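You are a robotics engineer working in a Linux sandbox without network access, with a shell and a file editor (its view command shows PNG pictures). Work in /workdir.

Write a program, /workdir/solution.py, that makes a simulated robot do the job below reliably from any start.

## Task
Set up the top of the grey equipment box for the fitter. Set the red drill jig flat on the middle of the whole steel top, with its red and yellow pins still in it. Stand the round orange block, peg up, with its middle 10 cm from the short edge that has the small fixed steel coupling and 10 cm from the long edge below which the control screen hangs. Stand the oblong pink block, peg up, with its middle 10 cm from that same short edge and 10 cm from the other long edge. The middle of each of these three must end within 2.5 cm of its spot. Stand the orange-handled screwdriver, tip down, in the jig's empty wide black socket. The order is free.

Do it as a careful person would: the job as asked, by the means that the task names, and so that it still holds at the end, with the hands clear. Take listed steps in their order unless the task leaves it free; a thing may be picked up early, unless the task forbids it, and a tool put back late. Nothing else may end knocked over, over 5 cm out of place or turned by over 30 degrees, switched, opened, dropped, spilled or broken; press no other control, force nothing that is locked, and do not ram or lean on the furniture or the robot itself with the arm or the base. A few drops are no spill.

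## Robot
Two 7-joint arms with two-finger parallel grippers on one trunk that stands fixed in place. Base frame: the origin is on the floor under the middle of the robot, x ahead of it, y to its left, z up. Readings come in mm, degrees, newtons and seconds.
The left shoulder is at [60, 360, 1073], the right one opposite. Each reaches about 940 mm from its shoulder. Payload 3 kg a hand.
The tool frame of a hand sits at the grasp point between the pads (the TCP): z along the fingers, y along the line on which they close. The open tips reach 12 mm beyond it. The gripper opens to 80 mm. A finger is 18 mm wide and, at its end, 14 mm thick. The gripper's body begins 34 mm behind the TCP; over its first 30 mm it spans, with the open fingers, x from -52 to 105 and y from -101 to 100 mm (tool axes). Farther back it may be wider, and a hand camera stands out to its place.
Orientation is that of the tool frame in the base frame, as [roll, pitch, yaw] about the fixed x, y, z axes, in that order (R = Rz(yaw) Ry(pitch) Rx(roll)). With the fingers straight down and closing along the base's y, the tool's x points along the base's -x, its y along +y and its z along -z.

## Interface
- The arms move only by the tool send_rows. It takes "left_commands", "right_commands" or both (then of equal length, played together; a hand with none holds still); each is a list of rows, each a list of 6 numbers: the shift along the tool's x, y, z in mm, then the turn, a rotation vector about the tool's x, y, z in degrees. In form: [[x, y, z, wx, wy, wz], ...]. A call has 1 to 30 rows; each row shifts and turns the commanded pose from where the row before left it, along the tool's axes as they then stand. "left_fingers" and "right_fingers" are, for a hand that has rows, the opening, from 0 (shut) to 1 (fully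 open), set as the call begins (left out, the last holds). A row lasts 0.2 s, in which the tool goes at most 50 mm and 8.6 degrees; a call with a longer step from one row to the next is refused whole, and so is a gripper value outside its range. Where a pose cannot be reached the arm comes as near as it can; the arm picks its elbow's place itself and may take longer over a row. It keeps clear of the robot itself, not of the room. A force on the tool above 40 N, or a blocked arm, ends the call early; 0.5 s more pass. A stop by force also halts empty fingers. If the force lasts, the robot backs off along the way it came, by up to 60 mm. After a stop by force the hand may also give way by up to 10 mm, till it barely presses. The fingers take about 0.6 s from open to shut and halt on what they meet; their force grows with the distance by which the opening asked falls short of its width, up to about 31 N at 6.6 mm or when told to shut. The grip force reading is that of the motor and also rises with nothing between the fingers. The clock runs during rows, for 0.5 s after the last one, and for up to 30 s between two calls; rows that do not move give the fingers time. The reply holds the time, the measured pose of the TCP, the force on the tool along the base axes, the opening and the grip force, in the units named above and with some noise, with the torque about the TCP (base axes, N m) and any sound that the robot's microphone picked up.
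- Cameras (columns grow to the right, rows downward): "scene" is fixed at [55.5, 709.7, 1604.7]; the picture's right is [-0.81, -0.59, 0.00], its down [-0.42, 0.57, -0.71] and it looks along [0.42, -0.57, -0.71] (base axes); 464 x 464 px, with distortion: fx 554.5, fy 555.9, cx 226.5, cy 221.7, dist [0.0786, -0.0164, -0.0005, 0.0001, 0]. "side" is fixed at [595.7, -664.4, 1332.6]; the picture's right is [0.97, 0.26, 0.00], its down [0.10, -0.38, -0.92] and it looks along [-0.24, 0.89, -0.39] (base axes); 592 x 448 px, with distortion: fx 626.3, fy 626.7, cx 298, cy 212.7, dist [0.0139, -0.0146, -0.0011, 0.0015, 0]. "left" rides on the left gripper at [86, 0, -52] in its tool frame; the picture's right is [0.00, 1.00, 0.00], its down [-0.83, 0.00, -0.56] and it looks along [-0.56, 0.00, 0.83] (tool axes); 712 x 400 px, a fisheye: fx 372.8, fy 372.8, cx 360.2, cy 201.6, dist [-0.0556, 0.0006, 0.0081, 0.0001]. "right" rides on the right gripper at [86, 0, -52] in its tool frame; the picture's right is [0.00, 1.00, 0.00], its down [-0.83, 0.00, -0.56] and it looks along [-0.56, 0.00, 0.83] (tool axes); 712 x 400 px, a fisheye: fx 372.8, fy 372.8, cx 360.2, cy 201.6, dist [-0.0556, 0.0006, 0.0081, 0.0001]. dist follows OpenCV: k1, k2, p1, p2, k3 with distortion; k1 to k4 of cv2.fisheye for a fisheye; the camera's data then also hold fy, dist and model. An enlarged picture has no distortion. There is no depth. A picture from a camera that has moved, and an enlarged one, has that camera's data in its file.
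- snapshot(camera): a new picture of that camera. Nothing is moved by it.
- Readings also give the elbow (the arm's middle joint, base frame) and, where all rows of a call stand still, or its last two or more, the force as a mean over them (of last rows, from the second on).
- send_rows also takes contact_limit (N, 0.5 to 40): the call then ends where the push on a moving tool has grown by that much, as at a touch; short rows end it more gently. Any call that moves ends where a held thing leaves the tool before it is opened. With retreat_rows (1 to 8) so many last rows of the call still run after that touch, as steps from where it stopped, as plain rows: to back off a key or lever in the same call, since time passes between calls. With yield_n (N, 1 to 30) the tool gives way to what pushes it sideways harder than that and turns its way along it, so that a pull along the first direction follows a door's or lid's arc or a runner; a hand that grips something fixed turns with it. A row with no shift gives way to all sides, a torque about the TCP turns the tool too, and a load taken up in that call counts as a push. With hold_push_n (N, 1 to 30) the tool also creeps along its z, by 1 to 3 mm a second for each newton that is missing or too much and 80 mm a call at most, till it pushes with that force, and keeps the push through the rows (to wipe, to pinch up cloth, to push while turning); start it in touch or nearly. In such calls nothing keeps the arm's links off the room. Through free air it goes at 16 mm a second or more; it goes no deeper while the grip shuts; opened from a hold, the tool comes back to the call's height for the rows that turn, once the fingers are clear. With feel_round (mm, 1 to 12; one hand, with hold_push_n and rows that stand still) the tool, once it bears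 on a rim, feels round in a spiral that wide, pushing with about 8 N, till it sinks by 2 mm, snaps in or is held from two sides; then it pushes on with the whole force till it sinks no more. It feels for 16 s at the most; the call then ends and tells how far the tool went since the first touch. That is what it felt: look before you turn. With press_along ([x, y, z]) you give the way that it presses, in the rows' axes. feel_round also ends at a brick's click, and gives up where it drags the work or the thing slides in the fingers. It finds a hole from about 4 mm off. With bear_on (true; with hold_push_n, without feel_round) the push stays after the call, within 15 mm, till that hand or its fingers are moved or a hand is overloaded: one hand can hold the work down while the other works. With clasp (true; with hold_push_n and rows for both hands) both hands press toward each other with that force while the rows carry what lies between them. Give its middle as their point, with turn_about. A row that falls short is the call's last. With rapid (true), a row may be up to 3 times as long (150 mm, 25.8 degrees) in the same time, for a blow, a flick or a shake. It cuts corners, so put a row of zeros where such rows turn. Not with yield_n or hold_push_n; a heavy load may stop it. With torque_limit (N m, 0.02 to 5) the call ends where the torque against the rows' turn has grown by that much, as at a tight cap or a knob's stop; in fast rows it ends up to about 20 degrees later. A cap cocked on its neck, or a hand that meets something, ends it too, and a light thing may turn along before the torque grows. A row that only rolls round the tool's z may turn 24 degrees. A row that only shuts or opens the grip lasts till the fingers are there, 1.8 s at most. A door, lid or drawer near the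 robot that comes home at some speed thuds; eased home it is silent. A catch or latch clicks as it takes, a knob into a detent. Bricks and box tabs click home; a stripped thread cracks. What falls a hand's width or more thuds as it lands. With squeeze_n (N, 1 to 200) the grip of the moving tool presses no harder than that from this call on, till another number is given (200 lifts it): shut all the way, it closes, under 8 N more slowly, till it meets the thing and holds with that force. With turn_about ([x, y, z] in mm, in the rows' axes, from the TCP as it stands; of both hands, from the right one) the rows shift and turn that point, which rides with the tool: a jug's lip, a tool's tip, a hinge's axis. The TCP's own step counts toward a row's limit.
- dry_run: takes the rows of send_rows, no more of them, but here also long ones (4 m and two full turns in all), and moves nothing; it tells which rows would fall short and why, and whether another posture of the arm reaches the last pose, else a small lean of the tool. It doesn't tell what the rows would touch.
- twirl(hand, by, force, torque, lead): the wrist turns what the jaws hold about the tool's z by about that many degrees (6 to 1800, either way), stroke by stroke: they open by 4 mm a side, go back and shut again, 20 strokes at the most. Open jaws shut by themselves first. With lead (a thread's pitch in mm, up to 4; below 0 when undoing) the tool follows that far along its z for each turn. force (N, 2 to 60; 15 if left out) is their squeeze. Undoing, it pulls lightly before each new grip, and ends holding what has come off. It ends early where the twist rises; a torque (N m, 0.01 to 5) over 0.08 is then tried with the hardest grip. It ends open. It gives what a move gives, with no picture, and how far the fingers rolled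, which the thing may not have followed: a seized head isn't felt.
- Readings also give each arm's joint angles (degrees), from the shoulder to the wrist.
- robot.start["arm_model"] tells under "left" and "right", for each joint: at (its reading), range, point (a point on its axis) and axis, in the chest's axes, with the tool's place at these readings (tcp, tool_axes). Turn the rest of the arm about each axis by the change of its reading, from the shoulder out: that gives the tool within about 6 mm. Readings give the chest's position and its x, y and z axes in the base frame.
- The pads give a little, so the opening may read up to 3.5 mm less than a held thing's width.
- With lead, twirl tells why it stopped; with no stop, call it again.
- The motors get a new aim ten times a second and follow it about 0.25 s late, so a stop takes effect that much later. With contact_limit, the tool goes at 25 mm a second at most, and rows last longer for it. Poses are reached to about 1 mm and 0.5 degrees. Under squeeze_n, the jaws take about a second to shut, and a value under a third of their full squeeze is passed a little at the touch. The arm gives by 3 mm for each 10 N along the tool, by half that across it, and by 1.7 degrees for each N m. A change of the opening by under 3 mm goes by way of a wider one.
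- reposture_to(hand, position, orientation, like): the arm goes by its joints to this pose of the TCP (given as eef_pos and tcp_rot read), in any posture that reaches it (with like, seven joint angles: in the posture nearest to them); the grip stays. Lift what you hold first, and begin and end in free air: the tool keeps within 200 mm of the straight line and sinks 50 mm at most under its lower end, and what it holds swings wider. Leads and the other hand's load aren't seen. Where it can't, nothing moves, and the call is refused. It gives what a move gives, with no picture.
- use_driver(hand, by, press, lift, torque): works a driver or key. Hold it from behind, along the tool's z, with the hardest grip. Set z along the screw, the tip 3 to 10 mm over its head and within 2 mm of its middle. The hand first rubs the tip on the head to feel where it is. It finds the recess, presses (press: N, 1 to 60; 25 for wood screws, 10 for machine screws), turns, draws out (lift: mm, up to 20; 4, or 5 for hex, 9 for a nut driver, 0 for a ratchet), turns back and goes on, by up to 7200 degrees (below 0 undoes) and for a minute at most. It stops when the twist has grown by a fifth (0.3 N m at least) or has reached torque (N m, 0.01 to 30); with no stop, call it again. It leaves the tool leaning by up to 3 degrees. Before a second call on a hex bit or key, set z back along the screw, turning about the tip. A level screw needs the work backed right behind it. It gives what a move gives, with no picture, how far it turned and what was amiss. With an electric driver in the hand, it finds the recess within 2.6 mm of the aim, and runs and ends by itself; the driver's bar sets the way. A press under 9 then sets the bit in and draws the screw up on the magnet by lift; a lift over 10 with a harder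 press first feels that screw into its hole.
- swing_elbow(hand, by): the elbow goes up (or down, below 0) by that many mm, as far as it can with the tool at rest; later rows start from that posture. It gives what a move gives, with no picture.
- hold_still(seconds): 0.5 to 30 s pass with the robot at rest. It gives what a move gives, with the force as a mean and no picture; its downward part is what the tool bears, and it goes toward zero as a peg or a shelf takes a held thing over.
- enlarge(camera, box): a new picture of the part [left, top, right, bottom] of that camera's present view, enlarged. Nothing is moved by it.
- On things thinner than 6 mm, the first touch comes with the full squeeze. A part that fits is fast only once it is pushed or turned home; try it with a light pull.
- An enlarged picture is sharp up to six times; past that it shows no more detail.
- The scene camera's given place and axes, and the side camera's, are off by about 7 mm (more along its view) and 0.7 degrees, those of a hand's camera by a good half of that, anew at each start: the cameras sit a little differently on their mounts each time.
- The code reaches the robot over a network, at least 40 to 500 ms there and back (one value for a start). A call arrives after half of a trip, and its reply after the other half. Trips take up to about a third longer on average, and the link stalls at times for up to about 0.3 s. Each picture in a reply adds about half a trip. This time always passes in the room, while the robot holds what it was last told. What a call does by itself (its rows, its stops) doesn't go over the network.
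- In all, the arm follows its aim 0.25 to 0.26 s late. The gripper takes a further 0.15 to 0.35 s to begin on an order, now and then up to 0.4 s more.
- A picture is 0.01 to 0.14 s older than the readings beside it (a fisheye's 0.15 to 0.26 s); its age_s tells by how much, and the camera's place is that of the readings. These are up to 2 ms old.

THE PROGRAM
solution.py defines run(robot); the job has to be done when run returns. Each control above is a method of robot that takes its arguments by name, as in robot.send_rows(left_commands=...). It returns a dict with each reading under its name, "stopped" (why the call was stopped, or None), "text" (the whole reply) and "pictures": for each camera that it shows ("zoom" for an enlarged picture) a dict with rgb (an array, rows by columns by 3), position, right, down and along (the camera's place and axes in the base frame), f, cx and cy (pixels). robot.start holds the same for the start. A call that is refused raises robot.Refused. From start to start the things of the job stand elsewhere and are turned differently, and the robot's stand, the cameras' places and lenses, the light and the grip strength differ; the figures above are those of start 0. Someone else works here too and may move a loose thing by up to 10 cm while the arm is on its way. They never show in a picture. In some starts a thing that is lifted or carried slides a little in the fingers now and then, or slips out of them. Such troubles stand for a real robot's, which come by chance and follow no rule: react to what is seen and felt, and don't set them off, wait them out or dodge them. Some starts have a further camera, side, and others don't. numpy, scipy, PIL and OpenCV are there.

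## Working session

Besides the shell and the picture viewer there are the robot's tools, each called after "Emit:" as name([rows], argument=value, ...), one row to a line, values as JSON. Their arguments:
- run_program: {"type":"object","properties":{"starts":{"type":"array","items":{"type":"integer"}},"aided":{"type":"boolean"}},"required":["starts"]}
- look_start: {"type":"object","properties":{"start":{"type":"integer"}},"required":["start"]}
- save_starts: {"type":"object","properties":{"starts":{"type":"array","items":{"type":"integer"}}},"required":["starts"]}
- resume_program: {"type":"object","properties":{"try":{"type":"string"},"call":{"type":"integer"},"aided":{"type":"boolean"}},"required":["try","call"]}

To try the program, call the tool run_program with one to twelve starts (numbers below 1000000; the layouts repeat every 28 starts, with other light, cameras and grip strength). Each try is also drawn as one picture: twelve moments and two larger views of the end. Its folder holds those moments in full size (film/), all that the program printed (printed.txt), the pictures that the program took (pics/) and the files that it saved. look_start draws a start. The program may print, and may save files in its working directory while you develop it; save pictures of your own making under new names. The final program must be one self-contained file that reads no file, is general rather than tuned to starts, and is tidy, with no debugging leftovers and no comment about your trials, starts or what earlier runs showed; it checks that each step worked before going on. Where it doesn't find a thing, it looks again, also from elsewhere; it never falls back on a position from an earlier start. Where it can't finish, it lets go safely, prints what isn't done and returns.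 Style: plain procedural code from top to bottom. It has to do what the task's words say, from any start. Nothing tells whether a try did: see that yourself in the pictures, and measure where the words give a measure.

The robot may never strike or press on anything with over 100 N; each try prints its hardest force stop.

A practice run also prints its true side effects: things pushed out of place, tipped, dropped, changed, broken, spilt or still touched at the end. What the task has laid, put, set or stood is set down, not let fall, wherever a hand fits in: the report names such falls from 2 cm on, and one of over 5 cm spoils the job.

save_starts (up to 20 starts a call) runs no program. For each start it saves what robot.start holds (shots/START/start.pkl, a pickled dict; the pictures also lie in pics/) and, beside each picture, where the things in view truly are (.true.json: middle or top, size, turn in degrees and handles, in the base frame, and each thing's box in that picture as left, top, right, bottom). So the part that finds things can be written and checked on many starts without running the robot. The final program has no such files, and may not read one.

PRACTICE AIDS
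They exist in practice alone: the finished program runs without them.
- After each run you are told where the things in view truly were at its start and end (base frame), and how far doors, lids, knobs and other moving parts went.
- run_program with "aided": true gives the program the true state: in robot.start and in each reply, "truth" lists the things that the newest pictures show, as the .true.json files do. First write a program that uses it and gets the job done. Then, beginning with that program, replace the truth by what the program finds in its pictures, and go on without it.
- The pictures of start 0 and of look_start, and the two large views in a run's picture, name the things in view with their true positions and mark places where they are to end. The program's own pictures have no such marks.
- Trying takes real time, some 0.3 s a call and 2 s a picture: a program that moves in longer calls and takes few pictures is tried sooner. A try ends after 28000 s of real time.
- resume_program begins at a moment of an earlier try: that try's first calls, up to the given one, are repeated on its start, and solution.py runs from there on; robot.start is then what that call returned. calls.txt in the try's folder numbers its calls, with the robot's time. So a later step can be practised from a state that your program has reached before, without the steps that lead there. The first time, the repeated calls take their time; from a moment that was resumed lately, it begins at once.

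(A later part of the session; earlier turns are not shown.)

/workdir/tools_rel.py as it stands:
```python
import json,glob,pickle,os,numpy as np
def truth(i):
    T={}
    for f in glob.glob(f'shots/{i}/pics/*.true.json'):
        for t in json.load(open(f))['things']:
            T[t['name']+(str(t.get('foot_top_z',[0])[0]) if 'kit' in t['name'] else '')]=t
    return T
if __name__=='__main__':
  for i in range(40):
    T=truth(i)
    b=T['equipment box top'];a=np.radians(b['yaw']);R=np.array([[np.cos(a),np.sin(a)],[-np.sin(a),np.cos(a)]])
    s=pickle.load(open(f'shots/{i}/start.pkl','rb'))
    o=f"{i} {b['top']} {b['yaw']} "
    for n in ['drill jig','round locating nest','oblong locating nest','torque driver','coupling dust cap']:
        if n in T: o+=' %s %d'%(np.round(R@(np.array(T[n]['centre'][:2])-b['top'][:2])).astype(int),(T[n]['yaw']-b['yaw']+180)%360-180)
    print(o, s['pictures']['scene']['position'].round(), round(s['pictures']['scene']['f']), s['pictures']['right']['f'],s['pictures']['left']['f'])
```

```bash
cd /workdir; cat src/e_look.py src/f_plan.py
```

```text
# ---------------------------------------------------------------- looking

def take_views(world, cameras, zoom_on=None):
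    """New pictures; with zoom_on, a camera that is far from that point gives an enlarged one."""
    command(world, "hold_still", seconds=0.5)
    views = []
    for camera in cameras:
        view = make_view(world, camera, world["robot"].snapshot(camera=camera)["pictures"][camera])
        if zoom_on is not None and np.linalg.norm(zoom_on - view["position"]) > 300:
            pixel, half = project(world, view, zoom_on), 140 * view["f"] / np.linalg.norm(zoom_on - view["position"])
            size = view["blocked"].shape[::-1]
            if (pixel > 0).all() and (pixel < size).all():
                box = np.clip([pixel - half, pixel + half], 0, size).astype(int).ravel().tolist()
                view = make_view(world, camera, world["robot"].enlarge(camera=camera, box=box)["pictures"]["zoom"])
        views.append(view)
    return views


def lies_flat(world, driver):
    return abs(driver[2, 1]) < 0.01 and abs(driver[2, 3] - world["height"] - HANDLE_RADIUS) < 1.5


def try_pose(world, views, name, seed, reaches=(12, 8, 4, 2)):
    """Fit a thing from a guess. Returns the share of its outline that is seen to match, its size, and the pose."""
    trials = []
    for freedom in (FLAT,) if name != "driver" else (FLAT, FREE) if lies_flat(world, seed) else (FREE,):
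        if not trials or trials[0][0] < 0.65:
            poses = {thing: pose for thing, pose in world["poses"].items() if thing not in world["unsure"]}
            poses[name] = seed
            matched, count = fit(world, views, poses, [name], reaches, freedom)[name]
            trials.append((matched / (count + 10) - 0.1 * len(trials), count, poses[name]))
    return max(trials, key=lambda trial: trial[0])


def guesses(world, views, name):
    """Poses from which to look for a thing that isn't just where it was thought to be."""
    old, seeds = world["poses"].get(name), []
    if old is not None and name == "driver" and not lies_flat(world, old):
        across = np.cross(old[:3, 1], world["gripping axis"])
        seeds += [moved(old, old[:3, 1] * slide) for slide in (-40, -20, 20, 40)]
        seeds += [frame(placed(old, pivot), axis * angle) @ frame(-placed(old, pivot)) @ old
                  for pivot in (TIP * 0, TIP * 0.7) for axis in (across, world["gripping axis"]) for angle in (-14, 14)]
    if old is not None and name not in world["unsure"]:
        return seeds + search_thing(world, views, name, old[:3, 3], 220)
    return seeds + search_thing(world, views, name, world["middle"], 450 if "top" in world else 700)


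def update(world, views, name, wanted, enough=0.5):
    """Bring a thing's pose up to date. A wanted thing that doesn't show clearly is marked as unsure."""
    best = (0.0, 0, None)
    if name in world["poses"]:
        best = try_pose(world, views, name, world["poses"][name], (8, 4, 2, 1.5))
        if best[1] < 30 and not wanted:
            return
    if best[0] < (0.8 if wanted else 0.65):
        for seed in guesses(world, views, name):
            trial = try_pose(world, views, name, seed)
            if trial[0] > best[0] + 0.03 and trial[1] >= 30:
                best = trial
    if best[0] > enough:
        world["poses"][name] = best[2]
        world["unsure"].discard(name)
    elif wanted:
        world["unsure"].add(name)


def look(world, wanted, cameras=HANDS, zoom_on=None):
    """Take pictures and update all things. True if the wanted ones were seen."""
    views = take_views(world, cameras, zoom_on)
    for name in FACES:
        update(world, views, name, name in wanted)
    return not world["unsure"] & set(wanted)


def calibrate_pads(world, hand, views):
    """Measure where the open pads are in the tool frame, as this hand's camera sees them."""
    shifts = []
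    for view in views:
        if view["camera"] == hand:
            poses = {"pads": view["tool"]}
            bare = dict(view, blocked=np.full_like(view["blocked"], 1e4))
            matched, count = fit(world, [bare], poses, ["pads"], (5, 3, 2, 1, 1), SHIFT_ONLY)["pads"]
            if matched > 0.6 * count > 0:
                shifts.append(placed(np.linalg.inv(view["tool"]), poses["pads"][:3, 3]))
    if shifts:
        world["pad shifts"][hand] = frame(np.median(shifts, 0))


def survey(world, views, swing):
    """Add pictures from several sides, calibrate the cameras on the things, and find the top and its coupling."""
    for name in FACES:
        update(world, views, name, True, 0.2)
    if not set(JOB) - world["unsure"]:
        world["middle"] = world["middle"] + [0, 8 * swing, 0]
    else:
        world["middle"] = search_top(world, views)[0][:3, 3]
    centre = world["poses"]["jig"][:3, 3] if "jig" in world["poses"] else world["middle"]
    for hand, side in zip(HANDS[::-1], (-1, 1)):
        bearing = azimuth(centre - world["arms"][hand]["point"][0]) + swing
        for aim in ((world["middle"] + [0, 120 * side, 0], 480, swing, -25), (centre, 280, bearing - 80, -15),
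                    (centre, 260, bearing, 15), (centre, 280, bearing + 80, -15)):
            if aim_camera(world, hand, *aim):
                views += take_views(world, [hand])

    for enough in (0.2, 0.45):
        for name in FACES:
            update(world, views, name, True, enough)
        names = [name for name in JOB if name not in world["unsure"]]
        if not names:
            return False
        fit(world, views, world["poses"], names, (10, 6, 3, 2, 1.5, 1.5), cameras=world["cameras"])
    for hand in HANDS:
        calibrate_pads(world, hand, views)

    top, strength = search_top(world, views)
    ends = [top, top @ frame(spin=upward(180))]
    contrasts = [coupling_contrast(world, views, end) for end in ends]
    if strength < 0.1 or max(contrasts) < max(3, 1.5 * min(contrasts)):
        return False
    world["top"] = ends[np.argmax(contrasts)]
    world["middle"] = top[:3, 3]
    world["poses"]["coupling"] = world["top"] @ frame(COUPLING)
    update(world, views, "packs", True, 0.45)
    return True


def look_elsewhere(world, name, attempt):
    """Look for a thing with both hands, from sides that change with each attempt."""
    target = world["poses"][name][:3, 3] if name in world["poses"] and attempt % 2 == 0 else world["middle"]
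    views = []
    for hand, side in zip(HANDS, (1, -1)):
        if aim_camera(world, hand, target, 330 + 120 * (attempt % 2), side * (35 * attempt % 140 - 70), -10):
            views += take_views(world, [hand])
    views += take_views(world, [camera for camera in world["cameras"] if camera not in HANDS])
    for thing in FACES:
        update(world, views, thing, thing == name or thing in world["unsure"])


# ---------------------------------------------------------------- planning

# Opening before the grip, widths read when held, weight (N), places for the middle of the pads
# with their costs, and turns about the vertical that a carry may give the thing.
GRIPS = {
    "round": {"opening": 80, "held": (72, 79), "weight": 3, "places": [(0, 0, 49, 0), (0, 0, 53, 6)], "turns": (0,)},
    "jig": {"opening": 46, "held": (24.3, 29.5), "weight": 12, "places": [(0, 0, 40.3, 0)], "turns": (0, -20, 20, -45, 45)},
    "oblong": {"opening": 80, "held": (66, 73.5), "weight": 2.5, "turns": (0, -30, 30, -60, 60, -90, 90),
               "places": [(x, 0, z, abs(x) / 3 + z - 45) for x in (0, -8, 8) for z in (45, 49, 53)]},
    "driver": {"opening": 44, "held": (23, 32), "weight": 2.5, "turns": (0, -45, 45, -90, 90),
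               "places": [(0, y, 0, abs(y - 3) / 2) for y in (3, -7, 13, -20, 26)]},
}
LOAD_POINTS = {name: thing_points(name) for name in (*JOB, "room for the hand")}
TIP_HOVER = 18.0


def goal(world, name):
    """A thing's pose on its spot, turned as it is now."""
    pose = world["poses"][name]
    return moved(pose, placed(world["top"], SPOTS[name]) - pose[:3, 3])


def tip_in_jig(world):
    """The screwdriver's tip measured from the floor of the socket, and the angle of its lean."""
    driver = world["poses"]["driver"]
    return placed(driver, TIP) - placed(world["poses"]["jig"], SOCKET_FLOOR), np.degrees(np.arccos(-driver[2, 1]))


def in_place(world, name):
    if name not in world["poses"] or name == "driver" and "jig" not in world["poses"]:
        return False
    if name == "driver":
        tip, lean = tip_in_jig(world)
        return np.linalg.norm(tip[:2]) < 13 and tip[2] < 12 and lean < 22
    return np.linalg.norm(difference(world["poses"][name], goal(world, name))[0]) < 15


def riders(world, name):
    """The things that move when this one is carried."""
    return [name, "driver"] if name == "jig" and in_place(world, "driver") else [name]


def bystanders(world, name):
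    return [(thing, pose) for thing, pose in world["poses"].items() if thing not in riders(world, name)]


def hand_gaps(world, things, poses, name):
    """Distances from the hand, open for the named thing, to things and to the top itself."""
    body, fingers = placed(poses, HAND_POINTS), placed(poses, finger_points(GRIPS[name]["opening"]))
    lowest = np.minimum(body[..., 2].min(-1), fingers[..., 2].min(-1))
    return np.concatenate([gaps(things, body), gaps(things, fingers, SHAPES[name][0]),
                           np.minimum(lowest - world["height"] + 1, FAR)[None]])


def strain(room):
    """Cost of working that near to a joint's limit."""
    return np.where(room > 3, 80 / np.clip(room, 3, 30), np.inf)


def grasp_options(world, name):
    """For each hand the poses in which it can grip a thing, with joint angles and costs."""
    pose, places = world["poses"][name], np.array(GRIPS[name]["places"])
    headings = {"oblong": (0, 180), "driver": (-90, 90)}.get(name, range(0, 360, 15))
    place, headings, tilts = np.array(list(itertools.product(range(len(places)), headings, (0, -10, 10, -20, 20, -27, 27)))).T
    grasps = (frame(placed(pose, places[place, :3])) @ hand_down(azimuth(pose[:3, 1]) - 90 + headings, tilts)
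              @ frame([0, 0, -PAD_MIDDLE]))
    distances = hand_gaps(world, world["poses"].items(), grasps, name)
    costs = crowding(distances) + places[place, 3] + 0.2 * np.abs(tilts) * (name != "driver")
    for failed in world["failed grasps"]:
        shift, spin = difference(failed, grasps)
        costs += 15 * (np.linalg.norm(shift, axis=1) < 20) * (np.linalg.norm(spin, axis=1) < 14)
    grasps, costs = grasps[distances.min(0) > 0.5], costs[distances.min(0) > 0.5]
    options = {}
    for hand in HANDS if len(grasps) else ():
        joints, room = inverse(world["arms"][hand], grasps)
        room = np.minimum(room, inverse(world["arms"][hand], above(world, hand, grasps)[0], joints, 12)[1])
        if (room > 3).any():
            options[hand] = grasps[room > 3], joints[room > 3], (costs + strain(room))[room > 3]
    return options


def top_grid(world, anchor, spacing):
    """Places in a square grid through anchor that lie on the top."""
    line = np.arange(-720, 721, spacing)
    grid = anchor + np.array(list(itertools.product(line, line, [0]))) @ world["top"][:3, :3].T
    return grid[inside_top(world["top"], grid) > min(40, inside_top(world["top"], anchor) - 1)]


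def route(world, name, hand, grasp, shift, turn, joints, end_joints):
    """The lowest way to carry a gripped thing round the others: poses of the hand and the cost, or None."""
    pose = world["poses"][name]
    start = pose[:3, 3]
    cells = np.vstack([start, start + shift, top_grid(world, start, 16)]) - start
    gone, left = np.linalg.norm(cells, axis=1), np.linalg.norm(cells - shift, axis=1)
    share = (gone / (gone + left + 1e-6))[:, None]

    def carried(shifts, shares):
        return frame(start + shifts, upward(turn) * shares) @ frame(-start)

    moves = carried(cells, share)
    room = inverse(world["arms"][hand], moves @ grasp, joints + (end_joints - joints) * share, 15)[1]
    load = np.vstack([placed(pose, LOAD_POINTS[name]), placed(grasp, np.vstack([HAND_POINTS, finger_points(80)]))])
    pairs = cKDTree(cells).query_pairs(24, output_type="ndarray")
    lengths = np.linalg.norm(cells[pairs[:, 0]] - cells[pairs[:, 1]], axis=1) + 1
    near_rim = np.maximum(70 - inside_top(world["top"], start + cells), 0) / 15
    for lift in (9, 21, 35, 51, 68, 100):
        low = load[load[:, 2] + lift < skyline(world) + FAR] + upward(lift)
        distances = gaps(bystanders(world, name), placed(moves, low))
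        least = distances.min(0)
        needed = np.minimum(5, np.minimum(least[0] - 1 + gone / 12, least[1] - 1 + left / 12))
        costs = np.where(least >= needed, crowding(distances) + strain(room) + near_rim, np.inf)
        weights = lengths * costs[pairs].mean(1)
        usable = np.isfinite(weights)
        graph = coo_matrix((weights[usable], pairs[usable].T), (len(cells),) * 2)
        totals, previous = csgraph.dijkstra(graph, False, 1, True)
        if np.isfinite(totals[0]):
            way = [0]
            while way[-1] != 1:
                way.append(previous[way[-1]])
            way = np.c_[cells, share][way]
            way[1:-1] = (way[:-2] + way[1:-1] + way[2:]) / 3
            return carried(way[:, :3] + upward(lift), way[:, 3:]) @ grasp, 0.6 * (lift - 9) + totals[0] / 600
    return None


def plan_carry(world, name, options, spots, spot_costs):
    """The best way to move a thing to one of the spots, or None."""
    pose, candidates = world["poses"][name], []
    for hand, (grasps, joints, costs) in options.items():
        grip, spot, turn = np.array(list(itertools.product(range(len(grasps)), range(len(spots)), GRIPS[name]["turns"]))).T
        moves = frame(spots[spot], upward(turn)) @ frame(-pose[:3, 3])
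        ends = moves @ grasps[grip]
        end_joints, room = inverse(world["arms"][hand], ends, joints[grip], 22)
        totals = costs[grip] + spot_costs[spot] + strain(room) + 0.06 * np.abs(turn)
        best = np.argsort(totals)[:min(200, (room > 3).sum())]
        if len(best):
            others = bystanders(world, name)
            distances = np.concatenate([hand_gaps(world, others, ends[best], name)[:-1],
                                        gaps(others, placed(moves[best] @ pose, LOAD_POINTS[name]))])
            totals = totals[best] + crowding(distances)
            candidates += [(total, hand, grasps[grip[i]], spots[spot[i]] - pose[:3, 3], turn[i], joints[grip[i]], end_joints[i])
                           for total, i, gap in zip(totals, best, distances.min(0)) if gap > 2]
    plan, tried = None, []
    for total, hand, grasp, shift, turn, joints, end_joints in sorted(candidates, key=lambda candidate: candidate[0]):
        if len(tried) == 8 or plan and total > plan["cost"] - 8:
            break
        if all(np.abs(np.r_[joints, end_joints] - earlier).max() > 9 for earlier in tried):
            tried.append(np.r_[joints, end_joints])
            found = route(world, name, hand, grasp, shift, turn, joints, end_joints)
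            if found and (not plan or total + found[1] < plan["cost"]):
                plan = {"name": name, "hand": hand, "grasp": grasp, "joints": joints, "way": found[0], "cost": total + found[1]}
    return plan


def claims(world, name):
    """What a thing must keep clear of: the others, and the room to grip the screwdriver while it lies."""
    things = bystanders(world, name)
    if name != "driver" and "driver" in world["poses"] and not in_place(world, "driver"):
        things.append(("room for the hand", world["poses"]["driver"]))
    return things


def plan_aside(world, name, options):
    """Move a thing to a free place that both arms reach well and that is nobody else's spot."""
    pose = world["poses"][name]
    spots = top_grid(world, pose[:3, 3], 20)
    spots[:, 2] = world["height"] + HANDLE_RADIUS * (name == "driver")
    things = claims(world, name) + [(thing, goal(world, thing)) for thing in SPOTS if thing != name and thing in world["poses"]]
    points = np.vstack([LOAD_POINTS[name], *[LOAD_POINTS["room for the hand"]] * (name == "driver")])
    distances = gaps(things, placed(moved(pose, spots - pose[:3, 3]), points))
    reach = np.max([np.linalg.norm((spots - arm["point"][0])[:, :2], axis=1) for arm in world["arms"].values()], 0)
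    way = np.linalg.norm(spots - pose[:3, 3], axis=1)
    costs = crowding(distances) + np.maximum(reach - 760, 0) / 6 + np.maximum(80 - inside_top(world["top"], spots), 0) / 5
    if name in SPOTS:
        costs += np.linalg.norm(spots - goal(world, name)[:3, 3], axis=1) / 25
    chosen = []
    for index in np.argsort(costs + way / 50):
        if distances[:, index].min() > 6 and way[index] > 15 and len(chosen) < 8:
            if all(np.linalg.norm(spots[index] - spots[earlier]) > 55 for earlier in chosen):
                chosen.append(index)
    return plan_carry(world, name, options, spots[chosen], (costs + way / 50)[chosen]) if chosen else None


def plan_stand(world, options):
    """The best way to turn the screwdriver tip down and bring it over the socket, or None."""
    pose, jig = world["poses"]["driver"], world["poses"]["jig"]
    start, lean = pose[:3, 3], np.degrees(np.arccos(-pose[2, 1]))
    pitch = np.cross(pose[:3, 1], [0, 0, -1]) * lean / max(np.sin(np.radians(lean)), 1e-9)
    hover = placed(jig, SOCKET_RIM) + upward(TIP_HOVER + TIP[1])
    seated = placed(jig, SOCKET_FLOOR) + upward(TIP[1])
    first_turns = (0, -40, 40, -80, 80) if lean > 45 else (0,)
    for lift, extra in (22, 0), (60, 0), (100, 50):
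        raised = np.r_[start[:2], max(start[2], world["height"] + HANDLE_RADIUS + lift)]
        upright = np.r_[start[:2], hover[2] + extra]
        shares = np.linspace(0, 1, 7)
        places = np.vstack([np.linspace(raised, upright, 7), np.linspace(upright, hover + upward(extra), 7), hover, seated])
        plan = None
        for hand, (grasps, joints, costs) in options.items():
            grip, first, second = np.array(list(itertools.product(range(len(grasps)), first_turns, range(-90, 91, 30)))).T
            pitches = np.outer(np.r_[shares, [1] * 9], pitch)
            yaws = np.outer(first, np.r_[shares, [1] * 9]) + np.outer(second, np.r_[[0] * 7, shares, 1, 1])
            moves = frame(places, upward(yaws)) @ frame(spin=pitches) @ frame(-start)
            ways, angles = moves @ grasps[grip, None], joints[grip]
            alive, least_room = np.arange(len(grip)), np.full(len(grip), 90.0)
            for step in range(len(places)):
                if len(alive):
                    new_angles, room = inverse(world["arms"][hand], ways[alive, step], angles[alive], 10)
                    smooth = np.abs(new_angles - angles[alive]).max(1) < 40
                    angles[alive], least_room[alive] = new_angles, np.minimum(least_room[alive], np.where(smooth, room, -1))
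                    alive = alive[least_room[alive] > 3]
            level = np.degrees(np.arcsin(-ways[:, -1, 2, 2]))
            totals = costs[grip] + 2 * strain(least_room) + 0.05 * (np.abs(first) + np.abs(second)) + 0.4 * (27 - level)
            best = np.argsort(totals)[:min(60, len(alive))]
            if not len(best):
                continue
            others = bystanders(world, "driver")
            load = placed(moves[best, :-1] @ pose, LOAD_POINTS["driver"])
            distances = np.concatenate([hand_gaps(world, others, ways[best], "driver").min(-1), gaps(others, load).min(-1),
                                        np.minimum(load[..., 2].min((1, 2)) - world["height"], FAR)[None]])
            totals = np.where(distances.min(0) > 5, totals[best] + crowding(distances), np.inf)
            if totals.min() < (plan["cost"] if plan else np.inf):
                index = best[totals.argmin()]
                plan = {"name": "driver", "hand": hand, "grasp": grasps[grip[index]], "joints": joints[grip[index]],
                        "turning": ways[index, :7], "crossing": ways[index, 7:-1], "cost": totals.min()}
        if plan:
            return plan
    return None


def in_the_way(world, name):
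    """The loose things that take up a thing's spot or, for the screwdriver, the room to grip it."""
    if name == "driver":
        points = placed(world["poses"][name], LOAD_POINTS["room for the hand"])
    else:
        points = placed(goal(world, name), LOAD_POINTS[name])
    things = [thing for thing, pose in claims(world, name) if gaps([(thing, pose)], points).min() < 3]
    return [thing for thing in JOB if thing in things or thing == "driver" and "room for the hand" in things]


def next_plan(world, open_jobs):
    """Move a thing to its spot if that can be done; else move one aside, to make room or to pass it on."""
    names = [name for name in open_jobs if name in SPOTS] or ["driver"] * ("jig" not in world["unsure"])
    aside = []
    for name in names:
        plan, blockers = None, in_the_way(world, name)
        if name == "driver":
            plan = plan_stand(world, grasp_options(world, name))
        elif not blockers:
            plan = plan_carry(world, name, grasp_options(world, name), goal(world, name)[None, :3, 3], np.zeros(1))
        if plan:
            return plan
        aside += [*blockers, name]
    for name in dict.fromkeys(aside):
        plan = name not in world["unsure"] and plan_aside(world, name, grasp_options(world, name))
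        if plan:
            return plan
    return None
```

```bash
cd /workdir; cat src/g_act.py; cat dev/debug.py; cat dev/t2.py; cat dev/lib.py
```

```text
# ---------------------------------------------------------------- handling

def holds(world, hand, name):
    narrowest, widest = GRIPS[name]["held"]
    return narrowest < world["reading"][hand + "_width"] < widest


def let_go(world, hand, name):
    """Open the fingers and draw them back along the tool."""
    set_fingers(world, hand, np.clip(world["reading"][hand + "_width"] + 24, GRIPS[name]["opening"], 80))
    world["holding"] = None
    pose = grip_pose(world, hand)
    if pose[2, 2] > -0.8:
        follow(world, hand, [pose @ frame([0, 0, -25]), pose @ frame([0, 0, -60])], 10)
    else:
        follow(world, hand, [moved(pose, upward(25))], 8)
    follow(world, hand, [above(world, hand, grip_pose(world, hand))[0]])


def lower_until_touch(world, hand, depth, force):
    """Go straight down by depth at most, until the hand feels that force."""
    return not follow(world, hand, [moved(grip_pose(world, hand), upward(-depth))], 5, contact_limit=force)


def pick(world, plan):
    """Look at the thing from just above it and, if all is as planned for, grip it."""
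    name, hand, planned = plan["name"], plan["hand"], dict(world["poses"])
    clear, high = above(world, hand, plan["grasp"])
    if not park(world, other(hand)):
        return False
    if miss(world, hand, clear) > 130 or miss(world, hand, above(world, hand, grip_pose(world, hand))[0]) > 5:
        if not travel(world, hand, high, inverse(world["arms"][hand], high[None], plan["joints"])[0][0]):
            world["failed grasps"].append(plan["grasp"])
            return False
    world["parked"].discard(hand)
    follow(world, hand, [clear], **{hand + "_fingers": GRIPS[name]["opening"] / 80})
    if not look(world, [name]):
        return False
    for thing, pose in world["poses"].items():
        shift, spin = difference(planned.get(thing, frame()), pose)
        if np.linalg.norm(shift) > 8 or np.linalg.norm(spin) > 8 and thing != "round":
            return False

    shift, spin = difference(planned[name], world["poses"][name])
    grasp = moved(plan["grasp"], shift, spin * [0, 0, name != "round"])
    if not reach_round(world, hand, grasp):
        world["failed grasps"].append(grasp)
        return False
    set_fingers(world, hand, 0)
    if not holds(world, hand, name):
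        let_go(world, hand, name)
        return False
    world["holding"] = hand, name
    world["gripping axis"] = grasp[:3, 1]
    return True


def reach_round(world, hand, grasp):
    """Lower the open fingers round a thing. A finger that lands on it shows by its torque which way to shift."""
    clear = above(world, hand, grasp)[0]
    for _ in range(3):
        if not settle(world, hand, moved(grasp, upward(clear[2, 3] - grasp[2, 3]))):
            break
        torque = np.array(world["reading"][hand + "_torque"])
        follow(world, hand, [grasp], 5, contact_limit=5)
        if grip_pose(world, hand)[2, 3] < grasp[2, 3] + 3:
            return True
        lever = np.cross([0, 0, 1], world["reading"][hand + "_torque"] - torque) @ grasp[:3, 1]
        grasp = moved(grasp, grasp[:3, 1] * 2.0 * np.sign(lever))
        follow(world, hand, [moved(grip_pose(world, hand), upward(clear[2, 3] - grip_pose(world, hand)[2, 3]))], 15)
    return False


def carry(world, plan):
    """Lift the gripped thing, take it along the planned way and set it down by touch."""
    name, hand, start = plan["name"], plan["hand"], grip_pose(world, plan["hand"])
    going_along = {thing: np.linalg.inv(start) @ world["poses"][thing] for thing in riders(world, name)}
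    fading = np.linspace(1, 0, len(plan["way"]))[:, None]
    shift, spin = difference(plan["grasp"], start)
    way = moved(plan["way"], shift * fading, spin * fading)
    if follow(world, hand, way[:1], 6) and holds(world, hand, name):
        follow(world, hand, way)
    if holds(world, hand, name):
        lower_until_touch(world, hand, grip_pose(world, hand)[2, 3] - start[2, 3] + 8, GRIPS[name]["weight"] + 4)
    end = grip_pose(world, hand)
    for thing, relation in going_along.items():
        shift, spin = difference(start, end)
        world["poses"][thing] = moved(start, shift * [1, 1, 0], spin * [0, 0, 1]) @ relation
    let_go(world, hand, name)


def follow_with_driver(world, hand, poses, step=20.0, **options):
    """Move the hand, and with it the pose of the screwdriver that it holds."""
    start = grip_pose(world, hand)
    arrived = follow(world, hand, poses, step, **options)
    world["poses"]["driver"] = grip_pose(world, hand) @ np.linalg.inv(start) @ world["poses"]["driver"]
    world["gripping axis"] = grip_pose(world, hand)[:3, 1]
    return arrived


def watch_driver(world, hand):
    """See how the screwdriver sits in the fingers and where the jig is. True if it is still held."""
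    if holds(world, hand, "driver"):
        look(world, ["driver"], world["cameras"], placed(world["poses"]["driver"], TIP * 0.6))
    return holds(world, hand, "driver") and "driver" not in world["unsure"]


def seat_driver(world, hand):
    """Lower the tip into the socket, shifting a little where the collar lands on the rim. True once it is in."""
    start = grip_pose(world, hand)
    for attempt in range(6):
        depth = tip_in_jig(world)[0][2]
        follow_with_driver(world, hand, [moved(grip_pose(world, hand), upward(-depth - 5))], 4, contact_limit=4)
        if not watch_driver(world, hand):
            return False
        tip = tip_in_jig(world)[0]
        if tip[2] < 4:
            return True
        if tip[2] > 25:
            break
        nudge = placed(frame(spin=upward(137 * attempt)), [min(attempt, 2), 0, 0])
        shift = np.clip(-tip * [1, 1, 0], -4, 4) + nudge
        raised = moved(grip_pose(world, hand), upward(5))
        follow_with_driver(world, hand, [raised, moved(raised, shift)], 4)
    else:
        return in_place(world, "driver")
    follow_with_driver(world, hand, [moved(grip_pose(world, hand), upward(start[2, 3] - grip_pose(world, hand)[2, 3]))], 8)
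    return False


def stand_driver(world, hand):
    """Turn the gripped screwdriver tip down and stand it in the socket; failing that, lay it back."""
    passed = [grip_pose(world, hand)]
    seen = look(world, ["driver"], [hand])
    for _ in range(8):
        if not seen:
            break
        tip, lean = tip_in_jig(world)
        if np.linalg.norm(tip[:2]) < 2 and lean < 3:
            if seat_driver(world, hand):
                return let_go(world, hand, "driver")
        else:
            joints = np.array([world["reading"][hand + "_joint angles"]], float)
            plan = plan_stand(world, {hand: (grip_pose(world, hand)[None], joints, np.zeros(1))})
            if not plan:
                break
            way = plan["turning"] if lean > 45 else plan["crossing"][-1:] if np.linalg.norm(tip[:2]) < 15 else plan["crossing"]
            if follow_with_driver(world, hand, way):
                passed += list(way)
        seen = watch_driver(world, hand)
    if holds(world, hand, "driver"):
        if len(passed) > 1:
            follow_with_driver(world, hand, passed[:0:-1])
        follow_with_driver(world, hand, [moved(passed[0], upward(-2))], 5, contact_limit=6)
    world["unsure"].add("driver")
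    return let_go(world, hand, "driver")


# ---------------------------------------------------------------- the job

def pins_seen(world, views):
    """Whether the pictures show the yellow and the red cap above their bushes."""
    shown = []
    for cap, hues in ([0, 0, 73], (0.6, 1.3)), ([0, -65, 88], (-0.3, 0.35)):
        votes = []
        for view in views:
            grid = ground_grid(placed(world["poses"]["jig"], cap), 4, world["height"] + cap[2], 2.0)
            pixels = project(world, view, grid)
            if in_sight(view, grid, pixels).all():
                red, green, blue = np.median(sample(view["image"], pixels), (0, 1))
                votes.append(red > 1.15 * blue and hues[0] < (green - blue) / (red - blue) < hues[1])
        shown.append(2 * sum(votes) >= len(votes) > 0)
    return all(shown)


def find_top(world):
    """Survey from more and more sides until the top and its coupling are found."""
    views = [make_view(world, camera, picture) for camera, picture in world["reading"]["pictures"].items()]
    for hand in HANDS:
        park(world, hand)
    views += take_views(world, world["cameras"])
    return any(survey(world, views, swing) for swing in (0, 30, -60))


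def work(world):
    """Do whatever is open, one thing at a time, until a last look with both hands clear finds nothing to do."""
    searches, checked = 0, False
    for _ in range(30):
        lost = [name for name in JOB if name in world["unsure"]]
        open_jobs = [name for name in JOB if name not in lost and not in_place(world, name)]
        if lost and searches < 4:
            look_elsewhere(world, lost[0], searches)
            searches += 1
            continue
        plan = open_jobs and next_plan(world, open_jobs)
        if plan:
            checked = False
            if pick(world, plan):
                if "way" in plan:
                    carry(world, plan)
                else:
                    stand_driver(world, plan["hand"])
                look(world, riders(world, plan["name"]))
                searches *= bool(lost)
        elif checked:
            return
        else:
            for hand in HANDS:
                park(world, hand)
            look(world, JOB, world["cameras"])
            checked = True


def run(robot):
    start = robot.start
    world = {"robot": robot, "reading": start, "cameras": list(start["pictures"]),
             "arms": {hand: read_arm(start, hand) for hand in HANDS},
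             "mounts": {camera: np.zeros(6) for camera in start["pictures"]},
             "pad shifts": {hand: frame() for hand in HANDS},
             "height": TOP_HEIGHT, "middle": np.array([600.0, 0.0, TOP_HEIGHT]),
             "poses": {}, "unsure": set(), "parked": set(), "failed grasps": [],
             "holding": None, "gripping axis": np.array([1.0, 0.0, 0.0])}
    found = False
    try:
        found = find_top(world)
        if found:
            work(world)
    except robot.Refused as refusal:
        print("Stopped, as the robot refused a call:", refusal)
        if world["holding"]:
            hand, name = world["holding"]
            lower_until_touch(world, hand, 120, GRIPS[name]["weight"] + 4)
            let_go(world, hand, name)
    for hand in HANDS:
        park(world, hand)

    if not found:
        print("Not done: the top of the box and its coupling were not found, so nothing was moved.")
        return
    problems = [f"the {TITLES[name]} is not seen in its place" for name in JOB
                if name in world["unsure"] or not in_place(world, name)]
    if "jig" in world["poses"] and not pins_seen(world, take_views(world, HANDS)):
        problems.append("the two pins are not seen in the jig")
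    print("Not done: " + "; ".join(problems) + "." if problems else "Done: all four things are in their places.")


# ================= debug =================
import time as _time, pickle as _pickle, traceback as _tb
np.set_printoptions(precision=1,suppress=True,linewidth=200)
_D={'truth':{},'n':0,'t0':_time.time()}
_NM={'drill jig':'jig','round locating nest':'round','oblong locating nest':'oblong','torque driver':'driver','sealed kit pack':'packs'}
_CEN={'jig':[0,0,21],'round':[0,0,41.5],'oblong':[0,0,41.5],'driver':[0,25.2,0],'packs':[0,0,26]}
def _log(*a):
    with open('log.txt','a') as f: print(f"[{_D['W']['reading']['clock'] if 'W' in _D else 0:.0f}s/{_time.time()-_D['t0']:.0f}]",*a,file=f)
def _truth(r):
    for t in r.get('truth',[]) or []:
        if t['name'] in _NM:_D['truth'][_NM[t['name']]]=t
def _wrap(name,after,before=None):
    f=globals()[name]
    def g(*a,**k):
        _D['W']=a[0]
        c=before(*a,**k) if before else None
        r=f(*a,**k);after(r,c,*a,**k);return r
    globals()[name]=g
def _errs(W,names=FACES):
    o=''
    for n in names:
        if n in W['poses'] and n in _D['truth']:
            t=_D['truth'][n];d=placed(W['poses'][n],_CEN[n])-t['centre']
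            o+=f" {n}{'?' if n in W['unsure'] else ''} {d if n=='driver' else d[:2]}"+(f" tilt{t['tilt']}" if t.get('tilt') else '')
    return o
def _cmd(r,c,W,name,**k):
    _truth(r)
    if r.get('stopped'):
        h='left' if 'left_commands' in k or k.get('hand')=='left' else 'right'
        _log('    stop',name,h,str(r['stopped'])[:150],np.array(r[h+'_eef_pos']),r[h+'_ft_force'],r[h+'_torque'],r[h+'_width'])
    for key in r:
        if 'sound' in key or 'heard' in key:_log('    sound',r[key])
_wrap('command',_cmd)
def _tv(r,c,W,*a,**k):
    _D['n']+=1
    keep={k:v for k,v in W.items() if k not in('robot','reading')};keep['reading']={k:v for k,v in W['reading'].items() if k not in('pictures','text')}
    _pickle.dump((keep,[dict(v,image=v['image'].astype(np.uint8),blocked=v['blocked'].astype(np.uint16)) for v in r],dict(_D['truth'])),open(f"look{_D['n']:02d}.pkl",'wb'))
_wrap('take_views',_tv)
_mv=make_view
_sc={}
def _tp(r,c,W,views,name,*a,**k):_sc.setdefault(name,[]).append(f'{r[0]:.2f}/{r[1]}')
_wrap('try_pose',_tp)
def _lk(r,c,W,wanted,*a,**k):
    _log('  look',_D['n'],wanted,r,' '.join(f"{n}:{v[0]}{'>'+max(v) if len(v)>1 else ''}" for n,v in _sc.items()),'|',_errs(W))
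    if 'driver' in wanted and 'jig' in W['poses'] and W['poses']['driver'][2,1]<-.5:_log('     tip',*tip_in_jig(W))
_wrap('look',_lk,lambda *a,**k:_sc.clear())
_wrap('look_elsewhere',_lk,lambda *a,**k:_sc.clear())
def _sv(r,c,W,*a):
    _log('survey',r,_errs(W),'height',round(W['height'],1),'pads',[p[:3,3] for p in W['pad shifts'].values()],'top',W['middle'],round(float(azimuth(W['top'][:3,0])),1) if r else None)
_wrap('survey',_sv)
def _pl(p,c,W,*a):
    if not p:return _log('NO PLAN',a)
    g=p['grasp'];o=f"PLAN {p['name']} {p['hand']} h{(azimuth(g[:3,1])+90)%360-180:.0f} t{np.degrees(np.arcsin(-g[2,0])):.0f} at{g[:3,3]} c{p['cost']:.0f}"
    if 'way' in p:w=p['way'];o+=f" lift{w[0][2,3]-g[2,3]:.0f} turn{difference(g,w[-1])[1][2]:.0f} to{w[-1][:2,3]}"
    else:e=p['crossing'][-1];o+=f" az{azimuth(e[:3,2]):.0f} lev{np.degrees(np.arcsin(-e[2,2])):.0f} cam{'UP' if e[2,0]>0 else 'DN'}"
    _log(o)
_wrap('next_plan',_pl)
def _fo(r,c,W,h,poses,*a,**k):
    s,w=difference(grip_pose(W,h),poses[-1])
    if not r and not W['reading']['stopped'] or r and miss(W,h,poses[-1])>5:_log('    follow',r,h,s,w,W['reading'][h+'_joint angles'],W['reading']['text'][-200:] if not r else '')
_wrap('follow',_fo)
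_wrap('travel',lambda r,c,W,h,p,q:r or _log('    TRAVEL FAILED',h,p[:3,3],q,grip_pose(W,h)[:3,3]))
_wrap('reach_round',lambda r,c,W,h,g:_log('  reach',r,*difference(grip_pose(W,h),g)))
_wrap('set_fingers',lambda r,c,W,h,o:_log('  fingers',h,o,'->',r,W['reading'][h+'_gripper_force'],W['reading'][h+'_ft_force']))
_wrap('pick',lambda r,c,W,p:r or _log('  pick gave up'))
_wrap('plan_stand',lambda r,c,W,o:_log('  plan_stand',r and round(r['cost'])))
_wrap('seat_driver',lambda r,c,W,h:_log('  seat',r))
_run=run
def run(robot):
    _truth(robot.start)
    try:_run(robot)
    except Exception:
        print(_tb.format_exc()[-900:])
    _log('END')
exec(open('dev/lib.py').read())
def setup(s):
    st=pickle.load(open(f'/workdir/shots/{s}/start.pkl','rb'));W=blank(st)
    W['poses'],W['top']=true_poses(truth(s).values());W['poses']['coupling']=W['top']@frame(COUPLING);W['middle']=W['top'][:3,3]
    return W
def describe(W,p):
    g=p['grasp'];tilt=np.degrees(np.arcsin(-g[2,0]));hd=azimuth(g[:3,1])-90
    o=f"{p['name']}:{p['hand'][0]} h{(hd+180)%360-180:.0f} t{tilt:.0f} z{g[2,3]-866:.0f} c{p['cost']:.0f}"
    if 'way' in p:
        w=p['way'];o+=f" lift{w[0][2,3]-g[2,3]:.0f} turn{difference(g,w[-1])[1][2]:.0f} len{np.linalg.norm(np.diff(w[:,:3,3],axis=0),axis=1).sum():.0f}"
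    else:
        e=p['crossing'][-1];o+=f" az{azimuth(e[:3,2]):.0f} lev{np.degrees(np.arcsin(-e[2,2])):.0f} cam{'UP' if e[2,0]>0 else 'DN'}"
    return o
def simulate(W):
    o=[]
    for k in range(10):
        jobs=[n for n in JOB if not in_place(W,n)]
        if not jobs:break
        t0=time.time();p=next_plan(W,jobs)
        if not p:o.append('FAIL '+str(jobs));break
        o.append(describe(W,p)+f' {time.time()-t0:.0f}s');n=p['name']
        if 'way' in p:
            m=frame([0,0,p['grasp'][2,3]-p['way'][0][2,3]])@p['way'][-1]@np.linalg.inv(p['grasp'])
            for r in riders(W,n):W['poses'][r]=m@W['poses'][r]
            if not in_place(W,n):o[-1]+=' ->'+str(placed(np.linalg.inv(W['top']),W['poses'][n][:3,3])[:2].round())
        else:W['poses'][n]=frame([0,0,-59.5])@p['crossing'][-1]@np.linalg.inv(p['grasp'])@W['poses'][n]
    return o
if __name__=='__main__':
  print(len(HAND_POINTS),len(finger_points(40)),{n:len(p) for n,p in LOAD_POINTS.items()})
  for s in map(int,sys.argv[1:]):
    W=setup(s);print(s,W['middle'][:2].round(),' | '.join(simulate(W)),flush=True)
import pickle,sys,time,glob,os
for f in sorted(glob.glob('/workdir/src/*.py')): exec(compile(open(f).read(),f,'exec'))
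np.set_printoptions(precision=2,suppress=True,linewidth=170)
sys.path.insert(0,'/workdir')
from tools_rel import truth
NM={'drill jig':'jig','round locating nest':'round','oblong locating nest':'oblong','torque driver':'driver','sealed kit pack':'packs'}
def true_poses(T):
    P={}
    for t in T:
        if t['name'] in NM:
            n=NM[t['name']];P[n]=frame([*t['centre'][:2],866.],[0,0,t['yaw']])
            if n=='driver':P[n]=P[n]@frame([0,-25.2,13])
    top=P['jig']@frame([-110,-50,0])
    return P,top
def blank(st):
    return dict(reading=st,arms={h:read_arm(st,h) for h in HANDS},mounts={c:np.zeros(6) for c in MOUNT_DOUBT},height=866.,poses={},unsure=set(),**{"pad shifts":{h:np.eye(4) for h in HANDS},"failed grasps":[],"gripping axis":np.array([1.,0,0])})
def load(s):
    P=pickle.load(open(f'/workdir/data/v{s}.pkl','rb'));st=pickle.load(open(f'/workdir/shots/{s}/start.pkl','rb'));W=blank(st)
    lines=[l for l in open(f'/workdir/runs/006_start{s}/printed.txt') if l.startswith(('left','right'))]
    import re
    qs={h:[np.array(re.findall(r'\[(.*?)\]',l)[2].split(),float) for l in lines if l.startswith(h)] for h in HANDS}
    views=[];k={h:0 for h in HANDS}
    for i,p in enumerate(P):
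        r=dict(st)
        if i>=4:
            for h in HANDS:
                if p['cam']==h:k[h]+=1
                q=qs[h][k[h] if p['cam']==h else 0];T=forward(W['arms'][h],q[None])[0][0]
                if p['cam']==h:
                    fr=lambda c:np.r_[np.c_[c['right'],c['down'],c['along'],c['position']],[[0,0,0,1]]]
                    W['reading']=st;T=fr(p['pic'])@np.linalg.inv(fr(st['pictures'][h]))@tool_pose(W,h)
                r[h+'_joint angles']=q;r[h+'_eef_pos']=T[:3,3];r[h+'_tcp_rot']=Rotation.from_matrix(T[:3,:3]).as_euler('xyz',degrees=True)
        W['reading']=r;views.append(make_view(W,p['cam'],p['pic']))
    return (views,W,*true_poses(P[0]['read']['truth']))
def loadstart(s):
    st=pickle.load(open(f'/workdir/shots/{s}/start.pkl','rb'));W=blank(st)
    return ([make_view(W,c,p) for c,p in st['pictures'].items()],W,*true_poses(truth(s).values()))
def draw(W,v,poses,k=1.5,block=True):
    im=v['image'].copy()
    if block: im[v['blocked']<9e3]*=[.7,1,.7]
    im=cv2.resize(im.astype(np.uint8),None,fx=k,fy=k,interpolation=cv2.INTER_CUBIC)
    for n in poses:
        for e in find_edges(W,v,poses,n,2):
            p=(project(W,v,e[:3])+.5)*k-.5
            cv2.circle(im,tuple(int(x) for x in p),1,(0,255,0) if e[8]>.2 and abs(e[6])<1.2+1/e[7] else (0,0,255),-1)
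    if 'top' in W:
        o=outline(450,688,40);o=np.vstack([np.linspace(a,b,max(2,int(np.linalg.norm(a-b)/15))) for a,b in zip(o,np.roll(o,1,0))])
        for p in (project(W,v,placed(W['top'],np.insert(o,2,0,axis=1)))+.5)*k-.5:cv2.circle(im,tuple(int(x) for x in p),1,(255,0,255),-1)
    return im
def sheet(ims,path,cols=2):
    h=max(i.shape[0] for i in ims);w=max(i.shape[1] for i in ims)
    ims=[np.pad(i,((0,h-i.shape[0]),(0,w-i.shape[1]),(0,0))) for i in ims]
    while len(ims)%cols:ims.append(ims[0]*0)
    cv2.imwrite(path,np.vstack([np.hstack(ims[i:i+cols]) for i in range(0,len(ims),cols)])[...,::-1])
def err(a,b,sym=360):
    d=(a-b)[:3,3];y=(azimuth(a[:3,1])-azimuth(b[:3,1])+sym/2)%sym-sym/2
    return f'{np.linalg.norm(d[:2]):.1f}/{y:.1f}'
```

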